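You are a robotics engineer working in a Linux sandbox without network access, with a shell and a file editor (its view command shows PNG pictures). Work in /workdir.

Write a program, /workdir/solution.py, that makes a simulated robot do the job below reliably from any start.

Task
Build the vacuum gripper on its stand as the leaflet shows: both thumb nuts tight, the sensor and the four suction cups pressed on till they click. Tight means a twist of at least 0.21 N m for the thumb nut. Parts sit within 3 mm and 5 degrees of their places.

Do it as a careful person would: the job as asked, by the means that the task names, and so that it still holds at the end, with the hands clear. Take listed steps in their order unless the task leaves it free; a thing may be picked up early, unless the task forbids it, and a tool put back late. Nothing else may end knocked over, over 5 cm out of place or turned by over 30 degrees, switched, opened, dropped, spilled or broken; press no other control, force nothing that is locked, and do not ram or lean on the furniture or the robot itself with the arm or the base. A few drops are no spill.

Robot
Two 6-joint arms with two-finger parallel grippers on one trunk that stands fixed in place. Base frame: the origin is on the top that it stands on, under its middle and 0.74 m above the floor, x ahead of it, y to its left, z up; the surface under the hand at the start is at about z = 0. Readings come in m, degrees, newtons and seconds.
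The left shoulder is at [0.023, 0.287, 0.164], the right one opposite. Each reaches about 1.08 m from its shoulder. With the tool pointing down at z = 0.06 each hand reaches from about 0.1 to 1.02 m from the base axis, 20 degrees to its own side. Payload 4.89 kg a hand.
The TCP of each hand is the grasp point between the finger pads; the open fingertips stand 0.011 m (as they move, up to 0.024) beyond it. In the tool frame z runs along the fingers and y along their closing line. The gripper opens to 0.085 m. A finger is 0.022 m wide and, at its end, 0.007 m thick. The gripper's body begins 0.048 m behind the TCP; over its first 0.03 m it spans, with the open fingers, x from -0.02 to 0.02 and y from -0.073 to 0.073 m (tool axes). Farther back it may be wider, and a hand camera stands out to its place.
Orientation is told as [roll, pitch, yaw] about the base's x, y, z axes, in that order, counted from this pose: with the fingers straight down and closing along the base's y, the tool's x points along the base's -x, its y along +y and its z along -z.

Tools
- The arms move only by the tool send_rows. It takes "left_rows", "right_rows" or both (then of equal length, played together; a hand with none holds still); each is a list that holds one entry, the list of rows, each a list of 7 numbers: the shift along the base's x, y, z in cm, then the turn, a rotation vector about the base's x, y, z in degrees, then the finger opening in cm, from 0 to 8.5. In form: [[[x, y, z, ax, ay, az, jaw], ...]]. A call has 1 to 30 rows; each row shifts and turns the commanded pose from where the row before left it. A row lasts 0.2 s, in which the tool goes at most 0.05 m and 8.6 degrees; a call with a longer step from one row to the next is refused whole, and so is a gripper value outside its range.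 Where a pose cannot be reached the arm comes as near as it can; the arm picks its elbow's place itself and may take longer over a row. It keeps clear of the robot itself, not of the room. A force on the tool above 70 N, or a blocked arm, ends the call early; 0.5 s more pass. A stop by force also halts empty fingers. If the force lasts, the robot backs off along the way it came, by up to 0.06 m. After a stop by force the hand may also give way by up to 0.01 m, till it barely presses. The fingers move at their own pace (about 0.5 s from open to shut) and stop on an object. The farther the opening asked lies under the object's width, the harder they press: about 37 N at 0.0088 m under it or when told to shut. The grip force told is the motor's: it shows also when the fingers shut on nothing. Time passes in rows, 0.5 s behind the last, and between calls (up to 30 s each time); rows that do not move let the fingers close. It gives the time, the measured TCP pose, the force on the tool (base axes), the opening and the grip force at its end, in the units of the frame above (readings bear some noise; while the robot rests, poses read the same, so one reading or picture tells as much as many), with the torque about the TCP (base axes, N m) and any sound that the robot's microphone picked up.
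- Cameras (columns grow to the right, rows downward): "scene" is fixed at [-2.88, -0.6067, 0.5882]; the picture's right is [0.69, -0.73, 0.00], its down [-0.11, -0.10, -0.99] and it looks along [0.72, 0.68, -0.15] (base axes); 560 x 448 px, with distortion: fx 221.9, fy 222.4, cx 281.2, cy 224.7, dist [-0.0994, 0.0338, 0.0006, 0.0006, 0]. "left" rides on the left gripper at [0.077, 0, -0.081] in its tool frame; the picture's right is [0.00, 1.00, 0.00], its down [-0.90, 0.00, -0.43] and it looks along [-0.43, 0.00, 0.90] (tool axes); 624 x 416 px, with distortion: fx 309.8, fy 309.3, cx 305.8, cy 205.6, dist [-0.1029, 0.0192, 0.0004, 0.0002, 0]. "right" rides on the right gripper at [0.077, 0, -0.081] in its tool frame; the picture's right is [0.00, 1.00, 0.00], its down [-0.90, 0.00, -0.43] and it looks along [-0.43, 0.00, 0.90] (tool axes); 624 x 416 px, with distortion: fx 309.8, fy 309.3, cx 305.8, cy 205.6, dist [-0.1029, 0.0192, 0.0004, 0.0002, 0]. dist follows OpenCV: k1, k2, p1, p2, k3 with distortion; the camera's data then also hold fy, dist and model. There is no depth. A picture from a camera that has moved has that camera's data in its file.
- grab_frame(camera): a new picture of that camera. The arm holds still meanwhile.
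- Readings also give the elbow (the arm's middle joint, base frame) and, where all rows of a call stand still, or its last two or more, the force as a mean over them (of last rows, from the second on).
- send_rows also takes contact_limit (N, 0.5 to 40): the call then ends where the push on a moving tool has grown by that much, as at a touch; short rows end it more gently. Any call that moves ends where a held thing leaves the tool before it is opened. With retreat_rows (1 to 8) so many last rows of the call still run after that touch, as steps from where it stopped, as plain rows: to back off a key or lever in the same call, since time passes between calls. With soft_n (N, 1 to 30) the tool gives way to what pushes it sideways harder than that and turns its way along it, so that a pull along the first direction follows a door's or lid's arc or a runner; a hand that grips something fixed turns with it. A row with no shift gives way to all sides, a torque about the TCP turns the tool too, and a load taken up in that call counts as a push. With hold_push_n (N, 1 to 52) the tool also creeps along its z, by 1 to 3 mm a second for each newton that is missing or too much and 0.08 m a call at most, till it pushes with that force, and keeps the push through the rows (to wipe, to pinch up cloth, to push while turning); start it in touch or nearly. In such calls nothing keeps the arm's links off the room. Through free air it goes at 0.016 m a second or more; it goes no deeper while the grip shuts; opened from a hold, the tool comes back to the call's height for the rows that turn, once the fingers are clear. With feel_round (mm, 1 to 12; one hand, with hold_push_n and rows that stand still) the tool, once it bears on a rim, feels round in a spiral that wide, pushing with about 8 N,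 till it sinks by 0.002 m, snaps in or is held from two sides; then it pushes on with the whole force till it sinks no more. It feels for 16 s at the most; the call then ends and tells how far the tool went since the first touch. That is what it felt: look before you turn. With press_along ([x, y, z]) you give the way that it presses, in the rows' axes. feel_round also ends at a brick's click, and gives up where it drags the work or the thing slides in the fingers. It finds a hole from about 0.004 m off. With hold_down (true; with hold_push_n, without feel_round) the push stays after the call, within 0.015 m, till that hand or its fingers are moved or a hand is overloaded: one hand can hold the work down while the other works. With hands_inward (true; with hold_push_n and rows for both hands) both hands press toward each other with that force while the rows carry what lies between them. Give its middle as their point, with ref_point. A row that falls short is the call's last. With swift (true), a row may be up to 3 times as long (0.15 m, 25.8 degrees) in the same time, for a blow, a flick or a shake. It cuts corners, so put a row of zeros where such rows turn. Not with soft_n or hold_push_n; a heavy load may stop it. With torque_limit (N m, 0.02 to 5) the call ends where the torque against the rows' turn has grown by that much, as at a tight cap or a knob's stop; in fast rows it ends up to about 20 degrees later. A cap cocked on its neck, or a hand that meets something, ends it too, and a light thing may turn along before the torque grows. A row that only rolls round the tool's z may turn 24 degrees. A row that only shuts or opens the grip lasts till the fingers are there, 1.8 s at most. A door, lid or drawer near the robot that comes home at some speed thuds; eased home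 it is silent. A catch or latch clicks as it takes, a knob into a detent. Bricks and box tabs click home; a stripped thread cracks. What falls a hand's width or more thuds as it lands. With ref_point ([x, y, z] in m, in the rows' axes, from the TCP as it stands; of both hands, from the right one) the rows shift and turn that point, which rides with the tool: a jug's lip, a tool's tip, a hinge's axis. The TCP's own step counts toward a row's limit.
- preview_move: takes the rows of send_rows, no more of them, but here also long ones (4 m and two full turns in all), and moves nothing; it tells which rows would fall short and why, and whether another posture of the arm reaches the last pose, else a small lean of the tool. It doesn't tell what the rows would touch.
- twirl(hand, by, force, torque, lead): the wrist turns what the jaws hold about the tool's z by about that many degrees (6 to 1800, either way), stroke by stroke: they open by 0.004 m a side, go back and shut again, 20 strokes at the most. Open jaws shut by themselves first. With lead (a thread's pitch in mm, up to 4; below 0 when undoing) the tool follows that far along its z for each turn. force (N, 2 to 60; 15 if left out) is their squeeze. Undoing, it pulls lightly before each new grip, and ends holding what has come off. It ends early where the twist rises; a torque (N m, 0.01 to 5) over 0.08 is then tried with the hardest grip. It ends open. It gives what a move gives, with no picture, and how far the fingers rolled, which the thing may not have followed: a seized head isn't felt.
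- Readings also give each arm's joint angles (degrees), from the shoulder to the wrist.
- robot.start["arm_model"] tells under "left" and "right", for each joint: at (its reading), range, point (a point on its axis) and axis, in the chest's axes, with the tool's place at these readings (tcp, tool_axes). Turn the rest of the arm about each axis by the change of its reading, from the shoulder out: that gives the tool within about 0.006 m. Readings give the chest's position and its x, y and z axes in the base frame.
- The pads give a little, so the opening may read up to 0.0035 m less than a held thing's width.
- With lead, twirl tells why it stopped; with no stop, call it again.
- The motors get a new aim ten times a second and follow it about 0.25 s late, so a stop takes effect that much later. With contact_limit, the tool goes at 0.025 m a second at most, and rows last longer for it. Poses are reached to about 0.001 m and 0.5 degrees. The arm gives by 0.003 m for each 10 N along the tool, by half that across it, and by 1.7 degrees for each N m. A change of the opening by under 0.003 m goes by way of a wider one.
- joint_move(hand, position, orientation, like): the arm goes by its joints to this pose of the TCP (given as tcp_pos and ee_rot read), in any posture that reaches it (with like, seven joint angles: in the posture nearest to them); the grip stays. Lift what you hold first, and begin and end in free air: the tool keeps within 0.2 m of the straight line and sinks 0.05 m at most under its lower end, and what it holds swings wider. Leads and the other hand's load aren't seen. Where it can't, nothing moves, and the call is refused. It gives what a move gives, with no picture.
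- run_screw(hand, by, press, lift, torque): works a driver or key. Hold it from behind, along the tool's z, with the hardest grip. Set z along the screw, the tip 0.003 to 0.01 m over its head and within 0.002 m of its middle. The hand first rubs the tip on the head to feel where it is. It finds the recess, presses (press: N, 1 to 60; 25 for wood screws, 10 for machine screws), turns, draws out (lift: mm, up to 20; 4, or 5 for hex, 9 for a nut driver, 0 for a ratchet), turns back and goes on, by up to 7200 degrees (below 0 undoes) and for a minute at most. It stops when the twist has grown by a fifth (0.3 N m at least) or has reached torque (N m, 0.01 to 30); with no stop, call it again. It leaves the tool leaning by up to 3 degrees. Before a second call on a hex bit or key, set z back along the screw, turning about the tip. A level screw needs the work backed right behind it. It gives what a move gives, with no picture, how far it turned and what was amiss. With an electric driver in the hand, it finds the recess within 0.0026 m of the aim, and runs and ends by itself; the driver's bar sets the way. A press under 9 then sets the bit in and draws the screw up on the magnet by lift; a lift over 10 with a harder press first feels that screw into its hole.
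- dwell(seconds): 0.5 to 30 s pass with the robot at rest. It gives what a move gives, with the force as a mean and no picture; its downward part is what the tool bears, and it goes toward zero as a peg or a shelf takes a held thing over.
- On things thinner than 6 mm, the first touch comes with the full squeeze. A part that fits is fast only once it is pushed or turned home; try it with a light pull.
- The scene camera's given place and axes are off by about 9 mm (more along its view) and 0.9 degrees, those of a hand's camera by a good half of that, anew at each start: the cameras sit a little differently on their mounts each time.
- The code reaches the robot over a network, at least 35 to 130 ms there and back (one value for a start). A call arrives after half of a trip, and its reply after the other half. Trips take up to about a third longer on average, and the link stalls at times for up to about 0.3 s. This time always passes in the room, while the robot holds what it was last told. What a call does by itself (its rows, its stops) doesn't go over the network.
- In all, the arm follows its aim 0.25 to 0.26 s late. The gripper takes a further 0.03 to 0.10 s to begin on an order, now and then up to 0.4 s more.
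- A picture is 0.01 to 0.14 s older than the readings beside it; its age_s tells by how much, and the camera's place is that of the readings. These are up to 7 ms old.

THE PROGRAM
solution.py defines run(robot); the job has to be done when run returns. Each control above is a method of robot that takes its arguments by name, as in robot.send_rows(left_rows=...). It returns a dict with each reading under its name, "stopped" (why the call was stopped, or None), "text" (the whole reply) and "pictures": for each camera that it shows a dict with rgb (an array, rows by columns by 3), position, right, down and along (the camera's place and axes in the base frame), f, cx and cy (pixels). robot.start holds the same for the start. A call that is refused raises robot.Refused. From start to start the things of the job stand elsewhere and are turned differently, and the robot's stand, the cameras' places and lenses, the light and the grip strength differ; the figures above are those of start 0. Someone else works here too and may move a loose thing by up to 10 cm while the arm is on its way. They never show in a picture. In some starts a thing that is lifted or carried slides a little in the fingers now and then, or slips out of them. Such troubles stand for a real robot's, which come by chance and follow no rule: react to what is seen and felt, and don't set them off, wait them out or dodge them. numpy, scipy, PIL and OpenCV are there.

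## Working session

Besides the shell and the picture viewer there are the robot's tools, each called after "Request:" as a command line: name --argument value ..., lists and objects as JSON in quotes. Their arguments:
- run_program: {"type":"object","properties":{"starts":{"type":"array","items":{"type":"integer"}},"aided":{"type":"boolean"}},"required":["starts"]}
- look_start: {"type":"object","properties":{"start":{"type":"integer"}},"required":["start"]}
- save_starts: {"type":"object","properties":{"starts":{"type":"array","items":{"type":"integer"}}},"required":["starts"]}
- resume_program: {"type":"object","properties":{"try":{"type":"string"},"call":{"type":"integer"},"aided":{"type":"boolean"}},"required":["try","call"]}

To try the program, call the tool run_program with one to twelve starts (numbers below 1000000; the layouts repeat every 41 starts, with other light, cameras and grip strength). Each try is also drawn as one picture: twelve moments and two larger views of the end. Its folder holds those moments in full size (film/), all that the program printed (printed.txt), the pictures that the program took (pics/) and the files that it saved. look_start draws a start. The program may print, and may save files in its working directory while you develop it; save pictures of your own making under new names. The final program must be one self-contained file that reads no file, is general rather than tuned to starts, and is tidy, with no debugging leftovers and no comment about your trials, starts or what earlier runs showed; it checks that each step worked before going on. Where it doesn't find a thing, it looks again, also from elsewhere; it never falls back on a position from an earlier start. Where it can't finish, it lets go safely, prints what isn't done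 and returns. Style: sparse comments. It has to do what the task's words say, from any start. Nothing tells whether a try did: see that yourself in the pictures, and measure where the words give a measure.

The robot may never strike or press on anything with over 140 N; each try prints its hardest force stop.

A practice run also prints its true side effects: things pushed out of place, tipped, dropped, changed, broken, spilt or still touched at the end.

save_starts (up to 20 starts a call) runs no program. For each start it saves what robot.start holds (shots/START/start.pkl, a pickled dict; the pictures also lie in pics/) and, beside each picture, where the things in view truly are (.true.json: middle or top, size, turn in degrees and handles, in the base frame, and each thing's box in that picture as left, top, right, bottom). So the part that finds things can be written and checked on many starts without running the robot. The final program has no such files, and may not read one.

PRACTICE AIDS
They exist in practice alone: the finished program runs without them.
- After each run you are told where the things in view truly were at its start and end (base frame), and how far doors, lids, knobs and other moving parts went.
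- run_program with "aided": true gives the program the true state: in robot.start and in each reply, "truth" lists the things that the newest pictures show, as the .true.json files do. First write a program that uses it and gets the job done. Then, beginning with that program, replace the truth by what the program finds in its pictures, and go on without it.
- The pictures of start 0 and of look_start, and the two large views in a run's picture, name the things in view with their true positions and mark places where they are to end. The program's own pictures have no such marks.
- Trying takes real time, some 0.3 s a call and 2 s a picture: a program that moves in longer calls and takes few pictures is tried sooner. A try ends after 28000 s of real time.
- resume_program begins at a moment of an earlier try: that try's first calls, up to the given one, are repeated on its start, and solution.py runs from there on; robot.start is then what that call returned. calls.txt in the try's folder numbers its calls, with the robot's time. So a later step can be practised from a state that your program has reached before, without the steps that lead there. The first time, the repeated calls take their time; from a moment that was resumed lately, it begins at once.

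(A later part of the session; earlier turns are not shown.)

```bash
cd /workdir && ls -la . src dev && wc -l src/*.py && cat src/a_geom.py
```

```text
.:
total 96
drwxr-xr-x  9 agent agent  4096 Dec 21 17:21 .
drwxr-xr-x 22 root  root   4096 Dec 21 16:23 ..
drwxr-xr-x  2 agent agent  4096 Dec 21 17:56 __pycache__
drwxr-xr-x  2 agent agent  4096 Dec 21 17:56 dev
drwxr-xr-x  2 agent agent  4096 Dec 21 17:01 pics
drwxr-xr-x 31 agent agent  4096 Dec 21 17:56 runs
drwxr-xr-x 22 agent agent  4096 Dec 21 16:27 shots
-rw-r--r--  1 agent agent 61391 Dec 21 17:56 solution.py
drwxr-xr-x  2 agent agent  4096 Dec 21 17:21 src
drwxr-xr-x  3 agent agent  4096 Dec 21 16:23 start0

dev:
total 128
drwxr-xr-x 2 agent agent 4096 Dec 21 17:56 .
drwxr-xr-x 9 agent agent 4096 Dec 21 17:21 ..
-rw-r--r-- 1 agent agent 1419 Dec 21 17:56 am.py
-rw-r--r-- 1 agent agent 2438 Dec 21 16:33 ba1.py
-rw-r--r-- 1 agent agent 2482 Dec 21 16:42 base.py
-rw-r--r-- 1 agent agent  341 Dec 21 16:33 cal0.pkl
-rw-r--r-- 1 agent agent 1839 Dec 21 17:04 col.py
-rw-r--r-- 1 agent agent 1856 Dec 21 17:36 dbg.py
-rw-r--r-- 1 agent agent 2487 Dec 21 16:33 edge.py
-rw-r--r-- 1 agent agent  703 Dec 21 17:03 lay.py
-rw-r--r-- 1 agent agent  119 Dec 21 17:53 lg.sh
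-rw-r--r-- 1 agent agent 2616 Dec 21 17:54 lib.py
-rw-r--r-- 1 agent agent  933 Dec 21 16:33 m1.py
-rw-r--r-- 1 agent agent 3053 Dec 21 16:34 m2.py
-rw-r--r-- 1 agent agent  938 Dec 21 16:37 m3.py
-rw-r--r-- 1 agent agent  980 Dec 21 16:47 m4.py
-rw-r--r-- 1 agent agent 1258 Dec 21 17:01 m5.py
-rw-r--r-- 1 agent agent  471 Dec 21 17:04 m6.py
-rw-r--r-- 1 agent agent  112 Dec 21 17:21 mk.sh
-rw-r--r-- 1 agent agent 1379 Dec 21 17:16 mock.py
-rw-r--r-- 1 agent agent  690 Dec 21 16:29 mont.py
-rw-r--r-- 1 agent agent  503 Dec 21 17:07 t1.py
-rw-r--r-- 1 agent agent 1655 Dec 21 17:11 t2.py
-rw-r--r-- 1 agent agent  631 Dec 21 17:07 t3.py
-rw-r--r-- 1 agent agent  233 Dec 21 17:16 t4.py
-rw-r--r-- 1 agent agent 2256 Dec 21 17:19 t5.py
-rw-r--r-- 1 agent agent  334 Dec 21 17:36 t6.py
-rw-r--r-- 1 agent agent  986 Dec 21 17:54 t7.py
-rw-r--r-- 1 agent agent 1560 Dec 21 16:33 vis.py
-rw-r--r-- 1 agent agent 1150 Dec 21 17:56 x.py
-rw-r--r-- 1 agent agent 1007 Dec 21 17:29 x_desc.py
-rw-r--r-- 1 agent agent 1803 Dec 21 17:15 x_self.py

src:
total 68
drwxr-xr-x 2 agent agent  4096 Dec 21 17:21 .
drwxr-xr-x 9 agent agent  4096 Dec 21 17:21 ..
-rw-r--r-- 1 agent agent  9674 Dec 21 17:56 a_geom.py
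-rw-r--r-- 1 agent agent 16379 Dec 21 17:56 b_vision.py
-rw-r--r-- 1 agent agent 11404 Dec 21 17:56 c_robot.py
-rw-r--r-- 1 agent agent 19509 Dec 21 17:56 d_job.py
  227 src/a_geom.py
  329 src/b_vision.py
  228 src/c_robot.py
  399 src/d_job.py
 1183 total
"""Build the vacuum gripper: frame on the stand, two thumb nuts, the sensor and four suction cups."""
from collections import namedtuple
from copy import copy
from itertools import product

import cv2
import numpy as np
from scipy.ndimage import map_coordinates, maximum_filter
from scipy.optimize import least_squares
from scipy.sparse.csgraph import shortest_path
from scipy.spatial.transform import Rotation

HANDS = ("left", "right")
UP = np.array([0.0, 0.0, 1.0])

# Sizes in metres; grip_z is the TCP's height over the part's foot, opening the jaws' width round it.
Shape = namedtuple("Shape", "radius height width grip_z opening count")
SHAPES = {
    "frame": Shape(0.139, 0.034, 0.034, 0.0275, 0.056, 1),
    "nut": Shape(0.015, 0.019, 0.0295, 0.029, 0.050, 2),
    "sensor": Shape(0.0125, 0.038, 0.025, 0.036, 0.046, 1),
    "cup": Shape(0.023, 0.042, 0.045, 0.035, 0.066, 4),
}
DISC_RADIUS, DISC_TOP, STUD_TOP, STUD_X = 0.063, 0.046, 0.070, 0.05
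BAR_TOP, SOCKET_TOP, BARB_TOP = 0.016, 0.028, 0.034
BARBS = list(product((-0.105, 0.105), (-0.0525, 0.0525)))
FRAME_BARS = ((0.0, 0.09, 0.017), (-0.105, 0.015, 0.07), (0.105, 0.015, 0.07))


class Trouble(Exception):
    """A step did not work out; it may be tried again."""


# ---------------------------------------------------------------- geometry

def turn(yaw):
    c, s = np.cos(yaw), np.sin(yaw)
    return np.array([[c, -s, 0], [s, c, 0], [0, 0, 1]])


def rotvec(vector):
    return Rotation.from_rotvec(vector).as_matrix()


class Pose:
    def __init__(self, p, R=np.eye(3)):
        self.p, self.R = np.array(p, float), R

    def __matmul__(self, other):
        return Pose(self(other.p), self.R @ other.R)

    def __call__(self, points):
        return np.asarray(points) @ self.R.T + self.p

    def inverse(self):
        return Pose(-self.R.T @ self.p, self.R.T)

    def shifted(self, shift):
        return Pose(self.p + shift, self.R)

    def raised(self, height):
        return self.shifted(height * UP)

    def backed(self, distance):
        """A tool's pose drawn back along its fingers."""
        return self.shifted(-distance * self.R[:, 2])

    def step_to(self, other):
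        return np.r_[other.p - self.p, Rotation.from_matrix(other.R @ self.R.T).as_rotvec()]

    def stepped(self, step):
        return Pose(self.p + step[:3], rotvec(step[3:]) @ self.R)

    @property
    def yaw(self):
        return np.arctan2(self.R[1, 0], self.R[0, 0])


def flat(x, y, yaw=0.0, z=0.0):
    return Pose([x, y, z], turn(yaw))


def tool_rotation(yaw, lean=0.0):
    """Fingers down; a positive lean tips them toward the camera's side."""
    return turn(yaw) @ rotvec([0, lean, 0]) @ np.diag([-1.0, 1.0, -1.0])


def apart(a, b):
    return float(np.hypot(a[0] - b[0], a[1] - b[1]))


def block(pose, x, y, half_x, half_y, rounding, bottom, top):
    """An upright box with rounded corners, given in the axes of a flat pose."""
    cx, cy, z = pose([x, y, 0])
    return [cx, cy, pose.yaw, half_x, half_y, rounding, z + bottom, z + top]


def block_distance(points, blocks):
    b = np.array(blocks)
    dx, dy, z = points[..., 0, None] - b[:, 0], points[..., 1, None] - b[:, 1], points[..., 2, None]
    c, s = np.cos(b[:, 2]), np.sin(b[:, 2])
    u, v = abs(c * dx + s * dy) - b[:, 3], abs(c * dy - s * dx) - b[:, 4]
    side = np.hypot(np.maximum(u, 0), np.maximum(v, 0)) + np.minimum(np.maximum(u, v), 0) - b[:, 5]
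    level = np.maximum(b[:, 6] - z, z - b[:, 7])
    outside = np.hypot(np.maximum(side, 0), np.maximum(level, 0))
    return (outside + np.minimum(np.maximum(side, level), 0)).min(-1)


def blocks_of(kind, pose):
    if kind == "frame":
        return ([block(pose, x, 0, hx, hy, 0, 0, BAR_TOP) for x, hx, hy in FRAME_BARS]
                + [block(pose, x, y, 0, 0, 0.008, 0, BARB_TOP) for x, y in BARBS]
                + [block(pose, 0, 0, 0, 0, 0.015, 0, SOCKET_TOP)])
    if kind == "stand":
        return [block(pose, 0, 0, 0.08, 0.05, 0, 0, 0.014),
                block(pose, 0, 0, 0, 0, DISC_RADIUS, 0, DISC_TOP),
                block(pose, 0, 0, STUD_X, 0, 0.004, 0, STUD_TOP)]
    if kind == "leaflet":
        return [block(pose, 0.097 + 0.075 * f, 0, 0.097 - 0.075 * f, 0.215, 0.012, 0, 0.265 * f + 0.04)
                for f in np.arange(0, 1, 0.125)]
    if kind == "rest":
        return [block(pose, 0, 0, 0, 0, 0.029, 0, 0.013)]
    return [block(pose, 0, 0, 0, 0, SHAPES[kind].radius, 0, SHAPES[kind].height)]


def balls_of(kind):
    """Spheres (x, y, z, radius) that cover a part, in its own axes."""
    if kind != "frame":
        shape = SHAPES[kind]
        return np.array([[0, 0, shape.height / 2, max(shape.radius, shape.height / 2) + 0.002]])
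    bar = [[x, 0, 0.014, 0.02] for x in np.linspace(-0.075, 0.075, 7)]
    ends = [[x, y, 0.014, 0.021] for x in (-0.105, 0.105) for y in np.linspace(-0.056, 0.056, 5)]
    return np.array(bar + ends)


def fingertip(opening):
    """How far the fingertips stand beyond the TCP."""
    return np.sqrt(0.057 ** 2 - (opening / 2 - 0.005) ** 2) - 0.032


def gripper_balls(opening):
    """Spheres that cover the gripper and its camera, in the tool's axes."""
    tip, half = fingertip(opening), opening / 2
    balls = [[0.082, 0, -0.098, 0.021], [0.052, 0, -0.114, 0.012], [-0.042, 0, -0.1, 0.024]]
    balls += [[0, 0, z, 0.04] for z in (-0.125, -0.165)]
    for s in (-1, 1):
        balls += [[x, s * (half + 0.006), tip - z, 0.007] for x in (-0.005, 0.005) for z in (0.007, 0.018, 0.03)]
        balls += [[0, s * (half + 0.008), tip - 0.043, 0.013], [0, s * (half + 0.018), tip - 0.06, 0.016],
                  [0, s * (0.04 + 0.4 * half), tip - 0.078, 0.016], [0, s * (0.046 + 0.2 * half), tip - 0.096, 0.017],
                  [0, s * 0.02, -0.073, 0.026]]
    return np.array(balls)


MAST = np.array([[0, 0, 0.018, 0.054], [0, 0, 0.06, 0.04]]
                + [[x, y, 0.098, 0.015] for x in np.linspace(-0.1, 0.062, 10) for y in (-0.014, 0.014)]
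                + [[-0.11 * (z - 0.1), 0, z, 0.022] for z in np.arange(0.13, 0.8, 0.03)])


class Arm:
    """Kinematics of one arm in its elbow-up posture; the left arm mirrors the right one."""
    UPPER, FORE, OFFSET, WRIST, HAND = 0.425, 0.392, 0.134, 0.1, 0.242
    RADII = np.array([0.075, 0.062, 0.062, 0.062, 0.062] + [0.048] * 5 + [0.06] * 4
                     + [0.042] * 6 + [0.04] * 7)
    INNER, OUTER = slice(0, 10), slice(22, None)

    def __init__(self, hand, start):
        model = start["arm_model"][hand]
        self.base = np.array(model["point"][0]) + start["chest position"]
        self.limits = np.radians(np.delete(model["range"], 2, 0) + np.array([4, -4]))
        self.mirror = np.array([1, -1 if hand == "left" else 1, 1])

    def solve(self, pose):
        """The joint angles for a pose of the tool, or None."""
        x, z = pose.R[:, 0] * self.mirror, pose.R[:, 2] * self.mirror
        centre = (pose.p - self.base) * self.mirror - self.HAND * z
        reach = np.hypot(*centre[:2])
        if reach < self.OFFSET + 0.03:
            return None
        q1 = np.arctan2(centre[1], centre[0]) - np.arcsin(self.OFFSET / reach)
        out, side = turn(q1).T[:2]
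        slope = np.arctan2(-z[2], z @ out)
        link = np.sin(slope) * out + np.cos(slope) * UP
        wrist = centre - self.WRIST * link
        a, b = wrist @ out, wrist[2]
        bend = (a * a + b * b - self.UPPER ** 2 - self.FORE ** 2) / (2 * self.UPPER * self.FORE)
        if abs(bend) > 0.95 and bend > 0 or bend < -1:
            return None
        q3 = np.arccos(bend)
        q2 = np.arctan2(a, b) - np.arctan2(self.FORE * np.sin(q3), self.UPPER + self.FORE * bend)
        q = np.array([q1, q2, q3, q2 + q3 - slope + np.pi / 2, np.arccos(z @ side),
                      np.arctan2(x @ np.cross(link, z), -x @ link)])
        return q if np.all((q > self.limits[:, 0]) & (q < self.limits[:, 1])) else None

    def links(self, joints):
        """For rows of joint angles: the centres of the arm's spheres, the TCP and the tool's axes."""
        q1, q2, q3, q4, q5, q6 = np.atleast_2d(joints).T[..., None]
        out, side = np.hstack([np.cos(q1), np.sin(q1), 0 * q1]), np.hstack([-np.sin(q1), np.cos(q1), 0 * q1])

        def along(angle):
            return np.sin(angle) * out + np.cos(angle) * UP

        elbow = self.UPPER * along(q2)
        wrist = elbow + self.FORE * along(q2 + q3)
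        link = along(q2 + q3 - q4 + np.pi / 2)
        z = np.sin(q5) * along(q2 + q3 - q4 + np.pi) + np.cos(q5) * side
        x = np.sin(q6) * np.cross(link, z) - np.cos(q6) * link
        centre = wrist + self.OFFSET * side + self.WRIST * link
        balls = [0 * out - h * UP for h in (0.14, 0.07, 0)] + [0.075 * side, 0.145 * side]
        balls += [0.138 * side + f * elbow for f in np.linspace(0.18, 0.85, 5)]
        balls += [elbow + s * side for s in (0.145, 0.09, 0.04, 0)]
        balls += [elbow + f * (wrist - elbow) + 0.007 * side for f in np.linspace(0.18, 1, 6)]
        balls += [wrist + s * side for s in (-0.02, 0.07)] + [centre - s * link for s in (0.115, 0.06)]
        balls += [centre + s * z for s in (-0.035, 0, 0.04)]
        x, z = x * self.mirror, z * self.mirror
        return (np.stack(balls, 1) * self.mirror + self.base,
                centre * self.mirror + self.base + self.HAND * z, np.stack([x, np.cross(z, x), z], -1))

    def pose(self, joints):
        _, tcp, axes = self.links(joints)
        return Pose(tcp[0], axes[0])

    def balls(self, joints, tool_balls):
        centres, tcp, axes = self.links(joints)
        tool = tool_balls[:, :3] @ axes.transpose(0, 2, 1) + tcp[:, None]
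        return np.concatenate([centres, tool], 1), np.r_[self.RADII, tool_balls[:, 3]]
```

```bash
cd /workdir && cat src/b_vision.py
```

```text
# ---------------------------------------------------------------- vision

CELL = 0.004
GRID = np.stack(np.meshgrid(np.arange(-0.12, 0.78, CELL), np.arange(-0.95, 0.95, CELL), indexing="ij"), -1)
Seen = namedtuple("Seen", "kind pose score")


def camera_of(picture):
    u, _, vt = np.linalg.svd(np.array([picture["right"], picture["down"], picture["along"]]).T)
    return Pose(picture["position"], u @ vt)


class View:
    """A hand camera's picture. The mount (shift and turn of the camera) is shared by all its views."""

    def __init__(self, picture, mount, robot_balls):
        self.rgb = picture["rgb"].astype(np.float32)
        self.given, self.mount = camera_of(picture), mount
        self.focal = np.array([picture["f"], picture["fy"]])
        self.middle, self.dist = np.array([picture["cx"], picture["cy"]]), picture["dist"]
        self.clear = self.free_of(*robot_balls)
        self.colours = self.classify()

    def camera(self, mount=None):
        mount = self.mount if mount is None else mount
        return self.given @ Pose(mount[:3], rotvec(mount[3:]))

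    def project(self, points, mount=None):
        local = self.camera(mount).inverse()(points)
        x, y = np.moveaxis(local[..., :2] / np.maximum(local[..., 2:], 1e-3), -1, 0)
        k1, k2, p1, p2 = self.dist[:4]
        r2 = x * x + y * y
        gain = 1 + k1 * np.minimum(r2, 2.5) + k2 * np.minimum(r2, 2.5) ** 2
        bent = np.stack([x * gain + 2 * p1 * x * y + p2 * (r2 + 2 * x * x),
                         y * gain + p1 * (r2 + 2 * y * y) + 2 * p2 * x * y], -1)
        return np.where(local[..., 2:] > 1e-3, bent * self.focal + self.middle, -1e3)

    def onto(self, column, row, z):
        """The point at height z that a pixel shows."""
        camera = self.camera()
        pixel = (np.array([[[column, row]]], float) - self.middle) / self.focal
        ray = camera.R @ np.r_[cv2.undistortPoints(pixel, np.eye(3), np.array(self.dist, float)).ravel(), 1]
        return camera.p + ray * (z - camera.p[2]) / min(ray[2], -1e-3)

    def free_of(self, centres, radii):
        """The pixels that the robot does not cover."""
        mask = np.ones(self.rgb.shape[:2], np.float32)
        camera = self.camera()
        angles = np.linspace(0, 2 * np.pi, 16, endpoint=False)[:, None]
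        for centre, radius in zip(centres, radii):
            ray = centre - camera.p
            distance = np.linalg.norm(ray)
            if ray @ camera.R[:, 2] < 1.3 * radius:
                continue
            a = np.cross(ray, camera.R[:, 0])
            a /= np.linalg.norm(a)
            rim = centre + (1.1 * radius + 0.003) * (np.cos(angles) * a + np.sin(angles) * np.cross(a, ray / distance))
            if (camera.inverse()(rim)[:, 2] > 0.005).all():
                cv2.fillConvexPoly(mask, cv2.convexHull(np.clip(self.project(rim), -3e3, 3e3).astype(np.int32)), 0)
        return mask

    def classify(self):
        """Colour masks, with the table's own colour as the white balance."""
        smooth = cv2.GaussianBlur(self.rgb, (0, 0), 0.8) + 2
        r, g, b = np.moveaxis(smooth, -1, 0)
        bluish = (b > 1.25 * r) & (b > g) & (g > r) & (b > 50)
        table = np.median(smooth[bluish], 0) if bluish.mean() > 0.02 else np.array([90, 115, 138])
        r, g, b = np.moveaxis(np.log(smooth / table), -1, 0)
        red, blue = r - g, b - g
        warm, violet = 0.75 * red - 0.66 * blue, 0.66 * red + 0.75 * blue
        grey = (warm > 0.11) & (warm < 0.55) & (abs(violet) < 0.13)
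        masks = {
            "table": (abs(warm) < 0.11) & (abs(violet) < 0.08) & (abs(g) < 0.9),
            "grey": grey, "paper": grey & (g > 0.15),
            "green": (violet < -0.35) & (red < 0.1),
            "orange": (red > 0.42) & (blue < -0.55) & (red < 1.1),
            "red": (red > 0.85) & (blue > -0.5),
            "blue": blue > 0.16,
        }
        masks = {name: mask * self.clear for name, mask in masks.items()}
        return dict(masks, clear=self.clear)

    def sample(self, names, points):
        pixels = self.project(points).astype(np.float32)
        pixels = pixels.reshape(-1, pixels.shape[-2], 2)
        return [cv2.remap(self.colours[name], pixels, None, cv2.INTER_LINEAR).reshape(points.shape[:-1])
                for name in names]

    def from_above(self, names, z):
        """The masks as maps of the table's grid, for things at height z."""
        return self.sample(names, np.dstack([GRID, np.full(GRID.shape[:2], z)]))

    def contrast(self, pixels, normals):
        """The colour step across the given lines; 0 where the picture does not show them."""
        def colour(at):
            return np.stack([map_coordinates(self.rgb[..., c], [at[..., 1], at[..., 0]], order=1, mode="nearest")
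                             for c in range(3)], -1)

        along = normals[..., ::-1] * [1, -1]
        step = sum(colour(pixels + k * along + 0.75 * normals) - colour(pixels + k * along - 0.75 * normals)
                   for k in (-0.7, 0.7))
        return np.linalg.norm(step, axis=-1) / 2

    def shows(self, pixels):
        return map_coordinates(self.clear, [pixels[..., 1], pixels[..., 0]], order=0) > 0.5

    def edge_lines(self, kind, pose):
        """The model's edge points, their pixels and the edges' normals in the picture."""
        points, tangents = outline(kind, pose.inverse()(self.camera().p))
        pixels = self.project(pose(points))
        along = self.project(pose(points + 1e-4 * tangents)) - pixels + 1e-9
        return points, pixels, along[:, ::-1] * [1, -1] / np.linalg.norm(along, axis=1)[:, None]

    def match(self, kind, pose, reach):
        """Pairs the model's edge points with the strongest edges within reach (pixels)."""
        points, pixels, normals = self.edge_lines(kind, pose)
        offsets = np.arange(-reach, reach + 0.01, 0.25)
        profile = self.contrast(pixels[:, None] + offsets[:, None] * normals[:, None], normals[:, None])
        peak = profile[:, 1:-1].argmax(1) + 1
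        a, b, c = (profile[np.arange(len(peak)), peak + k] for k in (-1, 0, 1))
        offset = offsets[peak] + 0.125 * (a - c) / np.minimum(a - 2 * b + c, -1e-6)
        shown = self.shows(pixels)
        good = shown & (b > 6) & (b >= a) & (b >= c)
        support = np.sum(good & (abs(offset) < 0.8)) / max(shown.sum(), 0.6 * len(points))
        return (points[good], (pixels + offset[:, None] * normals)[good], normals[good]), support


def circle(x, y, z, radius, count):
    angles = np.linspace(0, 2 * np.pi, count, endpoint=False)
    out = np.c_[np.cos(angles), np.sin(angles), 0 * angles]
    return [x, y, z] + radius * out, np.cross(UP, out)


def prism(corners, top, eye, spacing):
    """The silhouette of a slab whose corners run anticlockwise."""
    lines = []
    for a, b in zip(np.array(corners), np.roll(corners, -1, 0)):
        length = np.linalg.norm(b - a)
        along = np.r_[b - a, 0] / length
        facing = np.cross(along, UP)[:2] @ (eye[:2] - a) > 0
        steps = np.arange(0.004, length - 0.003, spacing)[:, None]
        lines.append((np.r_[a, 0 if facing else top] + steps * along, np.tile(along, (len(steps), 1))))
    return lines


def outline(kind, eye):
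    """Points and tangents of the edges that a thing shows to an eye, in the thing's own axes."""
    if kind == "nut":
        lines = [circle(0, 0, 0.019, 0.0135, 48), circle(0, 0, 0.019, 0.0042, 24)]
    elif kind == "sensor":
        lines = [circle(0, 0, 0.0372, 0.009, 40), circle(0, 0, 0.036, 0.0125, 32)]
    elif kind == "cup":
        lines = [circle(0, 0, 0.0415, 0.0228, 60), circle(0, 0, 0.035, 0.004, 24)]
    elif kind == "frame":
        half = [(-0.09, -0.017), (0.09, -0.017), (0.09, -0.07), (0.12, -0.07), (0.12, 0.07), (0.09, 0.07)]
        lines = prism(half + [(-x, -y) for x, y in half], BAR_TOP, eye, 0.005)
        lines += [circle(x, 0, BAR_TOP, 0.0046, 16) for x in (-STUD_X, STUD_X)]
        lines += [circle(x, y, BAR_TOP, 0.0024, 10) for x in (-0.105, 0.105) for y in (-0.009, 0.009)]
    else:
        points, tangents = circle(0, 0, DISC_TOP, DISC_RADIUS, 120)
        away = points[:, :2] @ eye[:2] < DISC_RADIUS ** 2
        lines = [(points[away], tangents[away])]
        for points, tangents in prism([(-0.08, -0.05), (0.08, -0.05), (0.08, 0.05), (-0.08, 0.05)], 0.006, eye, 0.004):
            crossing = points + (eye - points) * ((DISC_TOP - points[:, 2:]) / (eye[2] - points[:, 2:]))
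            free = np.hypot(*crossing.T[:2]) > DISC_RADIUS + 0.006
            lines.append((points[free], tangents[free]))
    return np.vstack([line[0] for line in lines]), np.vstack([line[1] for line in lines])


def misfit(view, matches, pose, mount=None):
    points, pixels, normals = matches
    return ((view.project(pose(points), mount) - pixels) * normals).sum(1)


def robust_fit(residual, size, softness):
    return least_squares(residual, np.zeros(size), loss="cauchy", f_scale=softness, x_scale=1e-3, max_nfev=25).x


FLAT, ROUND = (0.02, 0.02, 0, 0, 0, 0.2), (0.02, 0.02, 0, 0, 0, 0)


def refine(views, kind, pose, freedom, reaches=(3, 1.5, 1.5)):
    """Fits a thing's edges to the pictures. The freedom is how far each of its six coordinates may give."""
    free = np.flatnonzero(freedom)
    start, spread = pose, np.array(freedom)[free]

    def moved(x):
        step = np.zeros(6)
        step[free] = x
        return pose.stepped(step)

    for reach in reaches:
        matches = [view.match(kind, pose, reach)[0] for view in views]
        drift = start.step_to(pose)[free]
        pose = moved(robust_fit(
            lambda x: np.concatenate([misfit(v, m, moved(x)) for v, m in zip(views, matches)]
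                                     + [0.3 * (drift + x) / spread]), len(free), reach / 5))
    return pose, float(np.mean([view.match(kind, pose, 1.5)[1] for view in views]))


def locate(view, kind, guess, spread, turns=(0.0,)):
    """Searches round a guess for a thing that lies flat, then fits it."""
    step = 1.2 * np.linalg.norm(guess.p - view.camera().p) / view.focal[0]
    axis = np.arange(-spread, spread + step, step)
    shifts = np.array([(x, y, 0) for x, y in product(axis, axis)])
    best = (-1.0, guess)
    for angle in turns:
        pose = Pose(guess.p, turn(angle) @ guess.R)
        points, _, normals = view.edge_lines(kind, pose)
        few = slice(None, None, 1 + len(points) // 90)
        pixels = view.project(pose(points[few]) + shifts[:, None])
        scores = (np.sqrt(np.minimum(view.contrast(pixels, normals[few]), 40)) * view.shows(pixels)).mean(1)
        if scores.max() > best[0]:
            best = (scores.max(), pose.shifted(shifts[scores.argmax()]))
    return refine([view], kind, best[1], FLAT if kind in ("frame", "stand") else ROUND)


def calibrate(views, poses, kind):
    """Finds the camera's mount and the thing's pose from views of it, each with its own fitted pose."""
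    mount = views[0].mount
    pose = poses[0]
    spread = np.array([0.005] * 3 + [0.01] * 3)

    def moved(x):
        return pose.stepped(np.r_[x[6:8], 0, 0, 0, x[8]])

    for reach in (4, 3, 1.5, 1.5):
        matches = [view.match(kind, own, reach)[0] for view, own in zip(views, poses)]
        x = robust_fit(
            lambda x: np.concatenate([misfit(v, m, moved(x), mount + x[:6]) for v, m in zip(views, matches)]
                                     + [0.3 * (mount + x[:6]) / spread]), 9, 5.0 if reach > 3 else reach / 5)
        mount += x[:6]
        pose = moved(x)
        poses = [pose] * len(views)
    return pose, float(np.median([view.match(kind, pose, 1.5)[1] for view in views]))


def kernel(inside, extent, yaw=0.0):
    """An averaging kernel over the region inside(x, y), turned by yaw."""
    n = int(extent / CELL) + 1
    a, b = CELL * np.mgrid[-n:n + 1, -n:n + 1]
    mask = inside(np.cos(yaw) * a + np.sin(yaw) * b, np.cos(yaw) * b - np.sin(yaw) * a).astype(np.float32)
    return mask / mask.sum()


def mean_over(image, weights):
    return cv2.filter2D(image, -1, weights, borderType=cv2.BORDER_CONSTANT)


def find_small(view):
    """Cups, nuts, the sensor and its rest: patches of their colour and size with bare table round them."""
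    found = []
    eye = view.camera().p
    for kind, colour, z, radius in (("cup", "green", 0.028, 0.023), ("sensor", "blue", 0.027, 0.0125),
                                    ("nut", "grey", 0.014, 0.015), ("rest", "grey", 0.008, 0.026)):
        mask = cv2.morphologyEx(view.colours[colour].astype(np.uint8), cv2.MORPH_CLOSE, np.ones((3, 3), np.uint8))
        for contour in cv2.findContours(mask, cv2.RETR_EXTERNAL, cv2.CHAIN_APPROX_SIMPLE)[0]:
            cv2.fillPoly(mask, [cv2.convexHull(contour) if kind == "sensor" else contour], 1)
        depth = cv2.GaussianBlur(cv2.distanceTransform(mask, cv2.DIST_L2, cv2.DIST_MASK_PRECISE), (0, 0), 0.7)
        for row, column in np.argwhere((depth > 3) & (depth == maximum_filter(depth, 11))):
            point = view.onto(column, row, z)
            steep = apart(point, eye) / eye[2]
            size = (depth[row, column] + 0.3) * view.camera().inverse()(point)[2] / view.focal[0] / radius
            if steep > 1.3 or not 0.7 < size < 1.35:
                continue
            inner, near, far = (circle(*point, r, 48)[0] for r in (0.7 * radius, radius + 0.004, radius + 0.02))
            if kind != "sensor" and view.sample([colour], inner)[0].mean() < 0.7:
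                continue
            table, clear, same = (m.mean() for m in view.sample(["table", "clear", colour], far))
            bare = table / max(clear, 0.6)
            if bare > 0.45 and same < 0.2 and view.sample(["clear"], near)[0].mean() > 0.8:
                found.append(Seen(kind, flat(*point[:2]), bare - 0.4 * steep))
    return found


def blend(views, names, z):
    """Maps of how often a cell shows each colour, among the views that see it."""
    *sums, count = sum(np.array(view.from_above(list(names) + ["clear"], z)) for view in views)
    return [total / np.maximum(count, 1) for total in sums]


def best_template(kind, layers, extent, yaws, valid=True):
    """The flat pose at which the weighted means of the maps over their regions sum highest."""
    best = Seen(kind, None, 0.0)
    for yaw in yaws:
        score = valid * sum(weight * mean_over(image, kernel(inside, extent, yaw)) for image, inside, weight in layers)
        cell = np.unravel_index(score.argmax(), score.shape)
        if score[cell] > best.score:
            best = Seen(kind, flat(*GRID[cell], yaw), float(score[cell]))
    return best


def find_frame(views):
    def bars(x, y, margin=0.0):
        return np.any([(abs(x - c) < hx + margin) & (abs(y) < hy + margin) for c, hx, hy in FRAME_BARS], 0)

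    orange, = blend(views, ["orange"], 0.012)
    layers = [(orange, bars, 1.0), (orange, lambda x, y: bars(x, y, 0.025) & ~bars(x, y, 0.008), -1.0)]
    return best_template("frame", layers, 0.175, np.radians(np.arange(0, 180, 4)))


def find_stand(views):
    grey, table = blend(views, ["grey", "table"], DISC_TOP)
    layers = [(grey, lambda x, y: np.hypot(x, y) < DISC_RADIUS, 0.6),
              (table, lambda x, y: abs(np.hypot(x, y) - 0.085) < 0.015, 0.4)]
    return best_template("stand", layers, 0.1, [0.0])


def find_leaflet(views):
    """The middle of the leaflet's foot, with x pointing to its back."""
    paper, table = blend(views, ["paper", "table"], 0.0)
    layers = [(paper, lambda x, y: (x > 0) & (x < 0.03) & (abs(y) < 0.21), 0.5),
              (table, lambda x, y: (x < 0) & (x > -0.03) & (abs(y) < 0.21), 0.3),
              (table, lambda x, y: (abs(x - 0.015) < 0.02) & (abs(abs(y) - 0.235) < 0.02), 0.2)]
    return best_template("leaflet", layers, 0.26, np.radians(np.arange(-40, 41, 2.5)), GRID[..., 0] < 0.68)


def find_bins(views):
    red = sum(view.from_above(["red"], 0.07)[0] * view.from_above(["red"], 0.01)[0] for view in views) > 0.5
    red = cv2.morphologyEx(red.astype(np.uint8), cv2.MORPH_CLOSE, np.ones((15, 15), np.uint8))
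    bins = []
    for contour in cv2.findContours(red, cv2.RETR_EXTERNAL, cv2.CHAIN_APPROX_SIMPLE)[0]:
        if cv2.contourArea(contour) * CELL ** 2 > 0.001:
            cells = GRID[contour[:, 0, 1], contour[:, 0, 0]].astype(np.float32)
            middle, size, angle = cv2.minAreaRect(cells)
            bins.append(block(flat(*middle, np.radians(angle)), 0, 0, size[0] / 2, size[1] / 2, 0.015, 0, 0.085))
    return bins
```

```bash
cd /workdir && cat src/c_robot.py
```

```text
# ---------------------------------------------------------------- moving

OPEN, HOVER = 0.085, 0.12
PARKS = [np.radians([swing, -12, 97, 85, 90, 0]) for swing in (-55, -110, -160)]
ROOM = [block(flat(0, 0), 0, 0, 2, 2, 0, -1, 0), block(flat(0, 0), 1.77, 0, 1, 2, 0, -1, 2)]
Stance = namedtuple("Stance", "cost hand pose park")


class Thing:
    def __init__(self, kind, pose, score=0.0, loose=True):
        self.kind, self.pose, self.score, self.loose = kind, pose, score, loose


def gap(centres, radii, other_centres, other_radii):
    distances = np.linalg.norm(centres[:, :, None] - other_centres[..., None, :, :], axis=-1)
    return (distances - radii[:, None] - other_radii).min((1, 2))


class Cell:
    """The robot, what it knows of the table, and moves that keep clear of it."""

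    def __init__(self, robot):
        self.robot, self.state = robot, robot.start
        self.arms = {hand: Arm(hand, robot.start) for hand in HANDS}
        self.mounts = {hand: np.zeros(6) for hand in HANDS}
        self.jaws = dict.fromkeys(HANDS, OPEN)
        self.loads = dict.fromkeys(HANDS)  # held things, their poses in the tool's axes
        self.things = []
        self.furniture = [block(flat(0, 0), 0.85, 0, 0.5, 2, 0, 0, 0.27)]  # until the table has been seen
        self.sounds = []
        self.misses = []  # stances that did not work out
        self.random = np.random.default_rng(0)

    def call(self, control, **arguments):
        try:
            self.state = getattr(self.robot, control)(**arguments)
        except self.robot.Refused as refusal:
            raise Trouble(f"{control} was refused: {refusal}")
        self.sounds.append(str(self.state.get("heard") or ""))
        return self.state["stopped"]

    def tool(self, hand):
        R = Rotation.from_euler("xyz", self.state[hand + "_ee_rot"], degrees=True).as_matrix()
        return Pose(self.state[hand + "_tcp_pos"], R @ tool_rotation(0))

    def joints(self, hand):
        return np.radians(np.delete(self.state[hand + "_joint angles"], 2))

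    def width(self, hand):
        return float(np.clip(self.state[hand + "_gripper_width"], 0, OPEN))

    def push(self, hand):
        return self.state[hand + "_wrist_force"][2]

    @staticmethod
    def other(hand):
        return HANDS[1 - HANDS.index(hand)]

    @staticmethod
    def tool_balls(opening, load=None):
        if load is None:
            return gripper_balls(opening)
        balls = balls_of(load.kind)
        return np.vstack([gripper_balls(opening), np.c_[load.pose(balls[:, :3]), balls[:, 3]]])

    def blocks(self, without=None, extra=()):
        things = [t for t in self.things + list(extra) if t is not without]
        return ROOM + self.furniture + [b for t in things for b in blocks_of(t.kind, t.pose)]

    def body(self, hand, joints=None):
        """The spheres of an arm that stands still."""
        joints = self.joints(hand) if joints is None else joints
        centres, radii = self.arms[hand].balls(joints, self.tool_balls(self.width(hand), self.loads[hand]))
        return centres[0], radii

    def clearances(self, hand, joints, tool_balls, blocks, parked=None):
        """For rows of joint angles: the gap to the room, and the gap to the robot beyond what it must keep."""
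        centres, radii = self.arms[hand].balls(joints, tool_balls)
        own = gap(centres[:, Arm.OUTER], radii[Arm.OUTER], centres[:, Arm.INNER], radii[Arm.INNER])
        centres, radii = centres[:, 3:], radii[3:]
        other = gap(centres, radii, *self.body(self.other(hand), parked))
        mast = gap(centres, radii, MAST[:, :3], MAST[:, 3])
        return (block_distance(centres, blocks) - radii).min(1), np.min([own - 0.04, other - 0.048, mast - 0.008], 0)

    def follow(self, hand, poses, jaw=None, rest=0, **options):
        """Leads the tool through poses that lie a row apart; gives the reason of a stop."""
        if jaw is not None:
            self.jaws[hand] = jaw
        steps = [a.step_to(b) for a, b in zip([self.tool(hand)] + poses, poses)] + [np.zeros(6)] * rest
        rows = [[*map(float, np.r_[100 * s[:3], np.degrees(s[3:])]), 100 * self.jaws[hand]] for s in steps]
        for i in range(0, len(rows), 30):
            stopped = self.call("send_rows", **{hand + "_rows": [rows[i:i + 30]]}, **options)
            load = self.loads[hand]
            if load and self.width(hand) < 0.5 * SHAPES[load.kind].width:
                self.loads[hand] = None
                raise Trouble(f"the {load.kind} slipped out of the fingers")
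            if stopped:
                return stopped
        return None

    def line(self, hand, goal, stride=0.025, **options):
        start = self.tool(hand)
        step = start.step_to(goal)
        count = int(max(np.linalg.norm(step[:3]) / stride, np.linalg.norm(step[3:]) / 0.1)) + 1
        return self.follow(hand, [start.stepped(step * (i + 1) / count) for i in range(count)], **options)

    def shift(self, hand, height, stride=0.025, **options):
        return self.line(hand, self.tool(hand).raised(height), stride, **options)

    def set_jaws(self, hand, opening):
        self.follow(hand, [], jaw=opening, rest=1)

    def expect(self, hand, goal, stopped):
        miss = self.tool(hand).step_to(goal)
        if stopped or np.linalg.norm(miss[:3]) > 0.008 or np.linalg.norm(miss[3:]) > 0.06:
            raise Trouble(f"the {hand} hand did not arrive ({stopped or 'out of reach'})")

    def settle(self, hand, goal, tolerance=0.0004):
        for _ in range(6):
            self.expect(hand, goal, self.line(hand, goal, rest=2))
            miss = self.tool(hand).step_to(goal)
            if np.hypot(*miss[:2]) < tolerance and np.linalg.norm(miss[3:]) < 15 * tolerance:
                return

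    def sweep(self, hand, a, b):
        """Joint angles from a to b, a row apart."""
        _, tcp, axes = self.arms[hand].links(np.linspace(a, b, 9))
        travel = np.linalg.norm(np.diff(tcp, axis=0), axis=1).max() / 0.035
        twist = Rotation.from_matrix(axes[1:] @ axes[:-1].transpose(0, 2, 1)).magnitude().max() / 0.125
        return np.linspace(a, b, int(max(8 * travel, 8 * twist, abs(b - a).max() / 0.14)) + 2)[1:]

    def route(self, hand, goal, opening):
        """A free way through joint space, from a roadmap whose edges are checked as they are needed."""
        arm, start = self.arms[hand], self.joints(hand)
        balls, blocks = self.tool_balls(opening, self.loads[hand]), self.blocks()
        ends = np.array(self.clearances(hand, np.array([start, goal]), balls, blocks))
        needed = np.minimum(ends.min(1) - 0.002, (0.025, 0.015))[:, None]

        def free(joints):
            return (np.array(self.clearances(hand, joints, balls, blocks)) > needed).all(0)

        vias = [arm.solve(arm.pose(q).raised(h)) for q in (start, goal) for h in (0.06, 0.14, 0.24)]
        for _ in range(60):
            swing, _, _, _, _, roll = start + self.random.uniform(-0.2, 1.2, 6) * (goal - start)
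            shoulder, forearm = self.random.uniform((-0.4, 1.4), (0.5, 2.0))
            vias.append([swing + self.random.normal(0, 0.15), shoulder, forearm - shoulder, forearm, np.pi / 2, roll])
        vias = np.clip([q for q in vias if q is not None], *arm.limits.T)
        nodes = np.vstack([start, goal, vias[free(vias)]])
        costs = np.linalg.norm((nodes[:, None] - nodes) * [2, 2, 2, 1, 1, 0.5], axis=-1) + 0.1
        checked = set()
        for _ in range(600):
            lengths, before = shortest_path(costs, indices=0, return_predecessors=True)
            if np.isinf(lengths[1]):
                break
            edges, node = [], 1
            while node:
                edges.insert(0, (before[node], node))
                node = before[node]
            for a, b in edges:
                if (a, b) not in checked:
                    if not free(np.vstack([self.sweep(hand, nodes[a], nodes[b]), (nodes[a] + nodes[b]) / 2])).all():
                        costs[a, b] = costs[b, a] = 0
                        break
                    checked.add((a, b))
            else:
                return np.vstack([self.sweep(hand, nodes[a], nodes[b]) for a, b in edges])
        raise Trouble(f"no free way for the {hand} arm")

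    def travel(self, hand, goal, jaw=None):
        arm = self.arms[hand]
        joints = arm.solve(goal)
        if joints is None:
            raise Trouble(f"the {hand} hand cannot reach there")
        path = self.route(hand, joints, max(self.width(hand), jaw or 0))
        _, tcp, axes = arm.links(path)
        error = arm.pose(self.joints(hand)).step_to(self.tool(hand))
        poses = [Pose(p, R).stepped(error * f) for p, R, f in zip(tcp, axes, np.linspace(1, 0, len(path) + 1)[1:])]
        self.expect(hand, goal, self.follow(hand, poses, jaw=jaw, rest=1))

    def park(self, hand, joints):
        if abs(self.joints(hand) - joints).max() > 0.05:
            self.travel(hand, self.arms[hand].pose(joints))

    def go(self, stance, height=0.0, jaw=None):
        """Parks the idle arm and brings the other one over the stance."""
        idle = self.other(stance.hand)
        try:
            self.park(idle, stance.park)
        except Trouble:
            self.park(stance.hand, PARKS[0])
            self.park(idle, stance.park)
        self.travel(stance.hand, stance.pose.backed(height), jaw)

    def stances(self, hands, poses, opening, blocks, heights=(0.0,), load=None, margin=0.002):
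        """The given poses of the tool that can be taken and backed out of, the best first."""
        found = []
        bare, laden = self.tool_balls(opening), self.tool_balls(opening, load)
        for hand, pose in product(hands, poses):
            joints = [self.arms[hand].solve(pose.backed(h)) for h in heights]
            if any(q is None for q in joints):
                continue
            joints = np.array(joints)
            idle = self.joints(self.other(hand))
            for rank, park in enumerate(sorted(PARKS, key=lambda park: abs(park - idle).max() > 0.05)):
                room, robot = (c.min() for c in self.clearances(hand, joints, bare, blocks[1:], park))
                if load:
                    high = self.clearances(hand, joints[np.array(heights) > 0.05], laden, blocks, park)
                    room, robot = min(room, high[0].min()), min(robot, high[1].min())
                if room < margin:
                    break
                if robot > 0:
                    cost = (0.6 * rank - 100 * min(room, 0.02) - 50 * min(robot, 0.03) + 0.25 * abs(joints[0, 5])
                            + 2 * abs(apart(pose.p, self.arms[hand].base) - 0.45) + 3 * (1 + pose.R[2, 2]))
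                    cost += 2 * sum(h == hand and (abs(p.step_to(pose)) < [0.03] * 3 + [0.5] * 3).all()
                                    for h, p in self.misses)
                    found.append(Stance(cost, hand, pose, park))
                    break
        return sorted(found, key=lambda stance: stance.cost)

    def look(self, hand, at_load=False):
        picture = self.robot.grab_frame(camera=hand)["pictures"][hand]
        own, other = self.body(hand), self.body(self.other(hand))
        if at_load:
            own = [part[:len(Arm.RADII) + len(gripper_balls(0))] for part in own]
        return View(picture, self.mounts[hand],
                    (np.vstack([own[0], other[0], MAST[:, :3]]), np.r_[own[1], other[1], MAST[:, 3]]))
```

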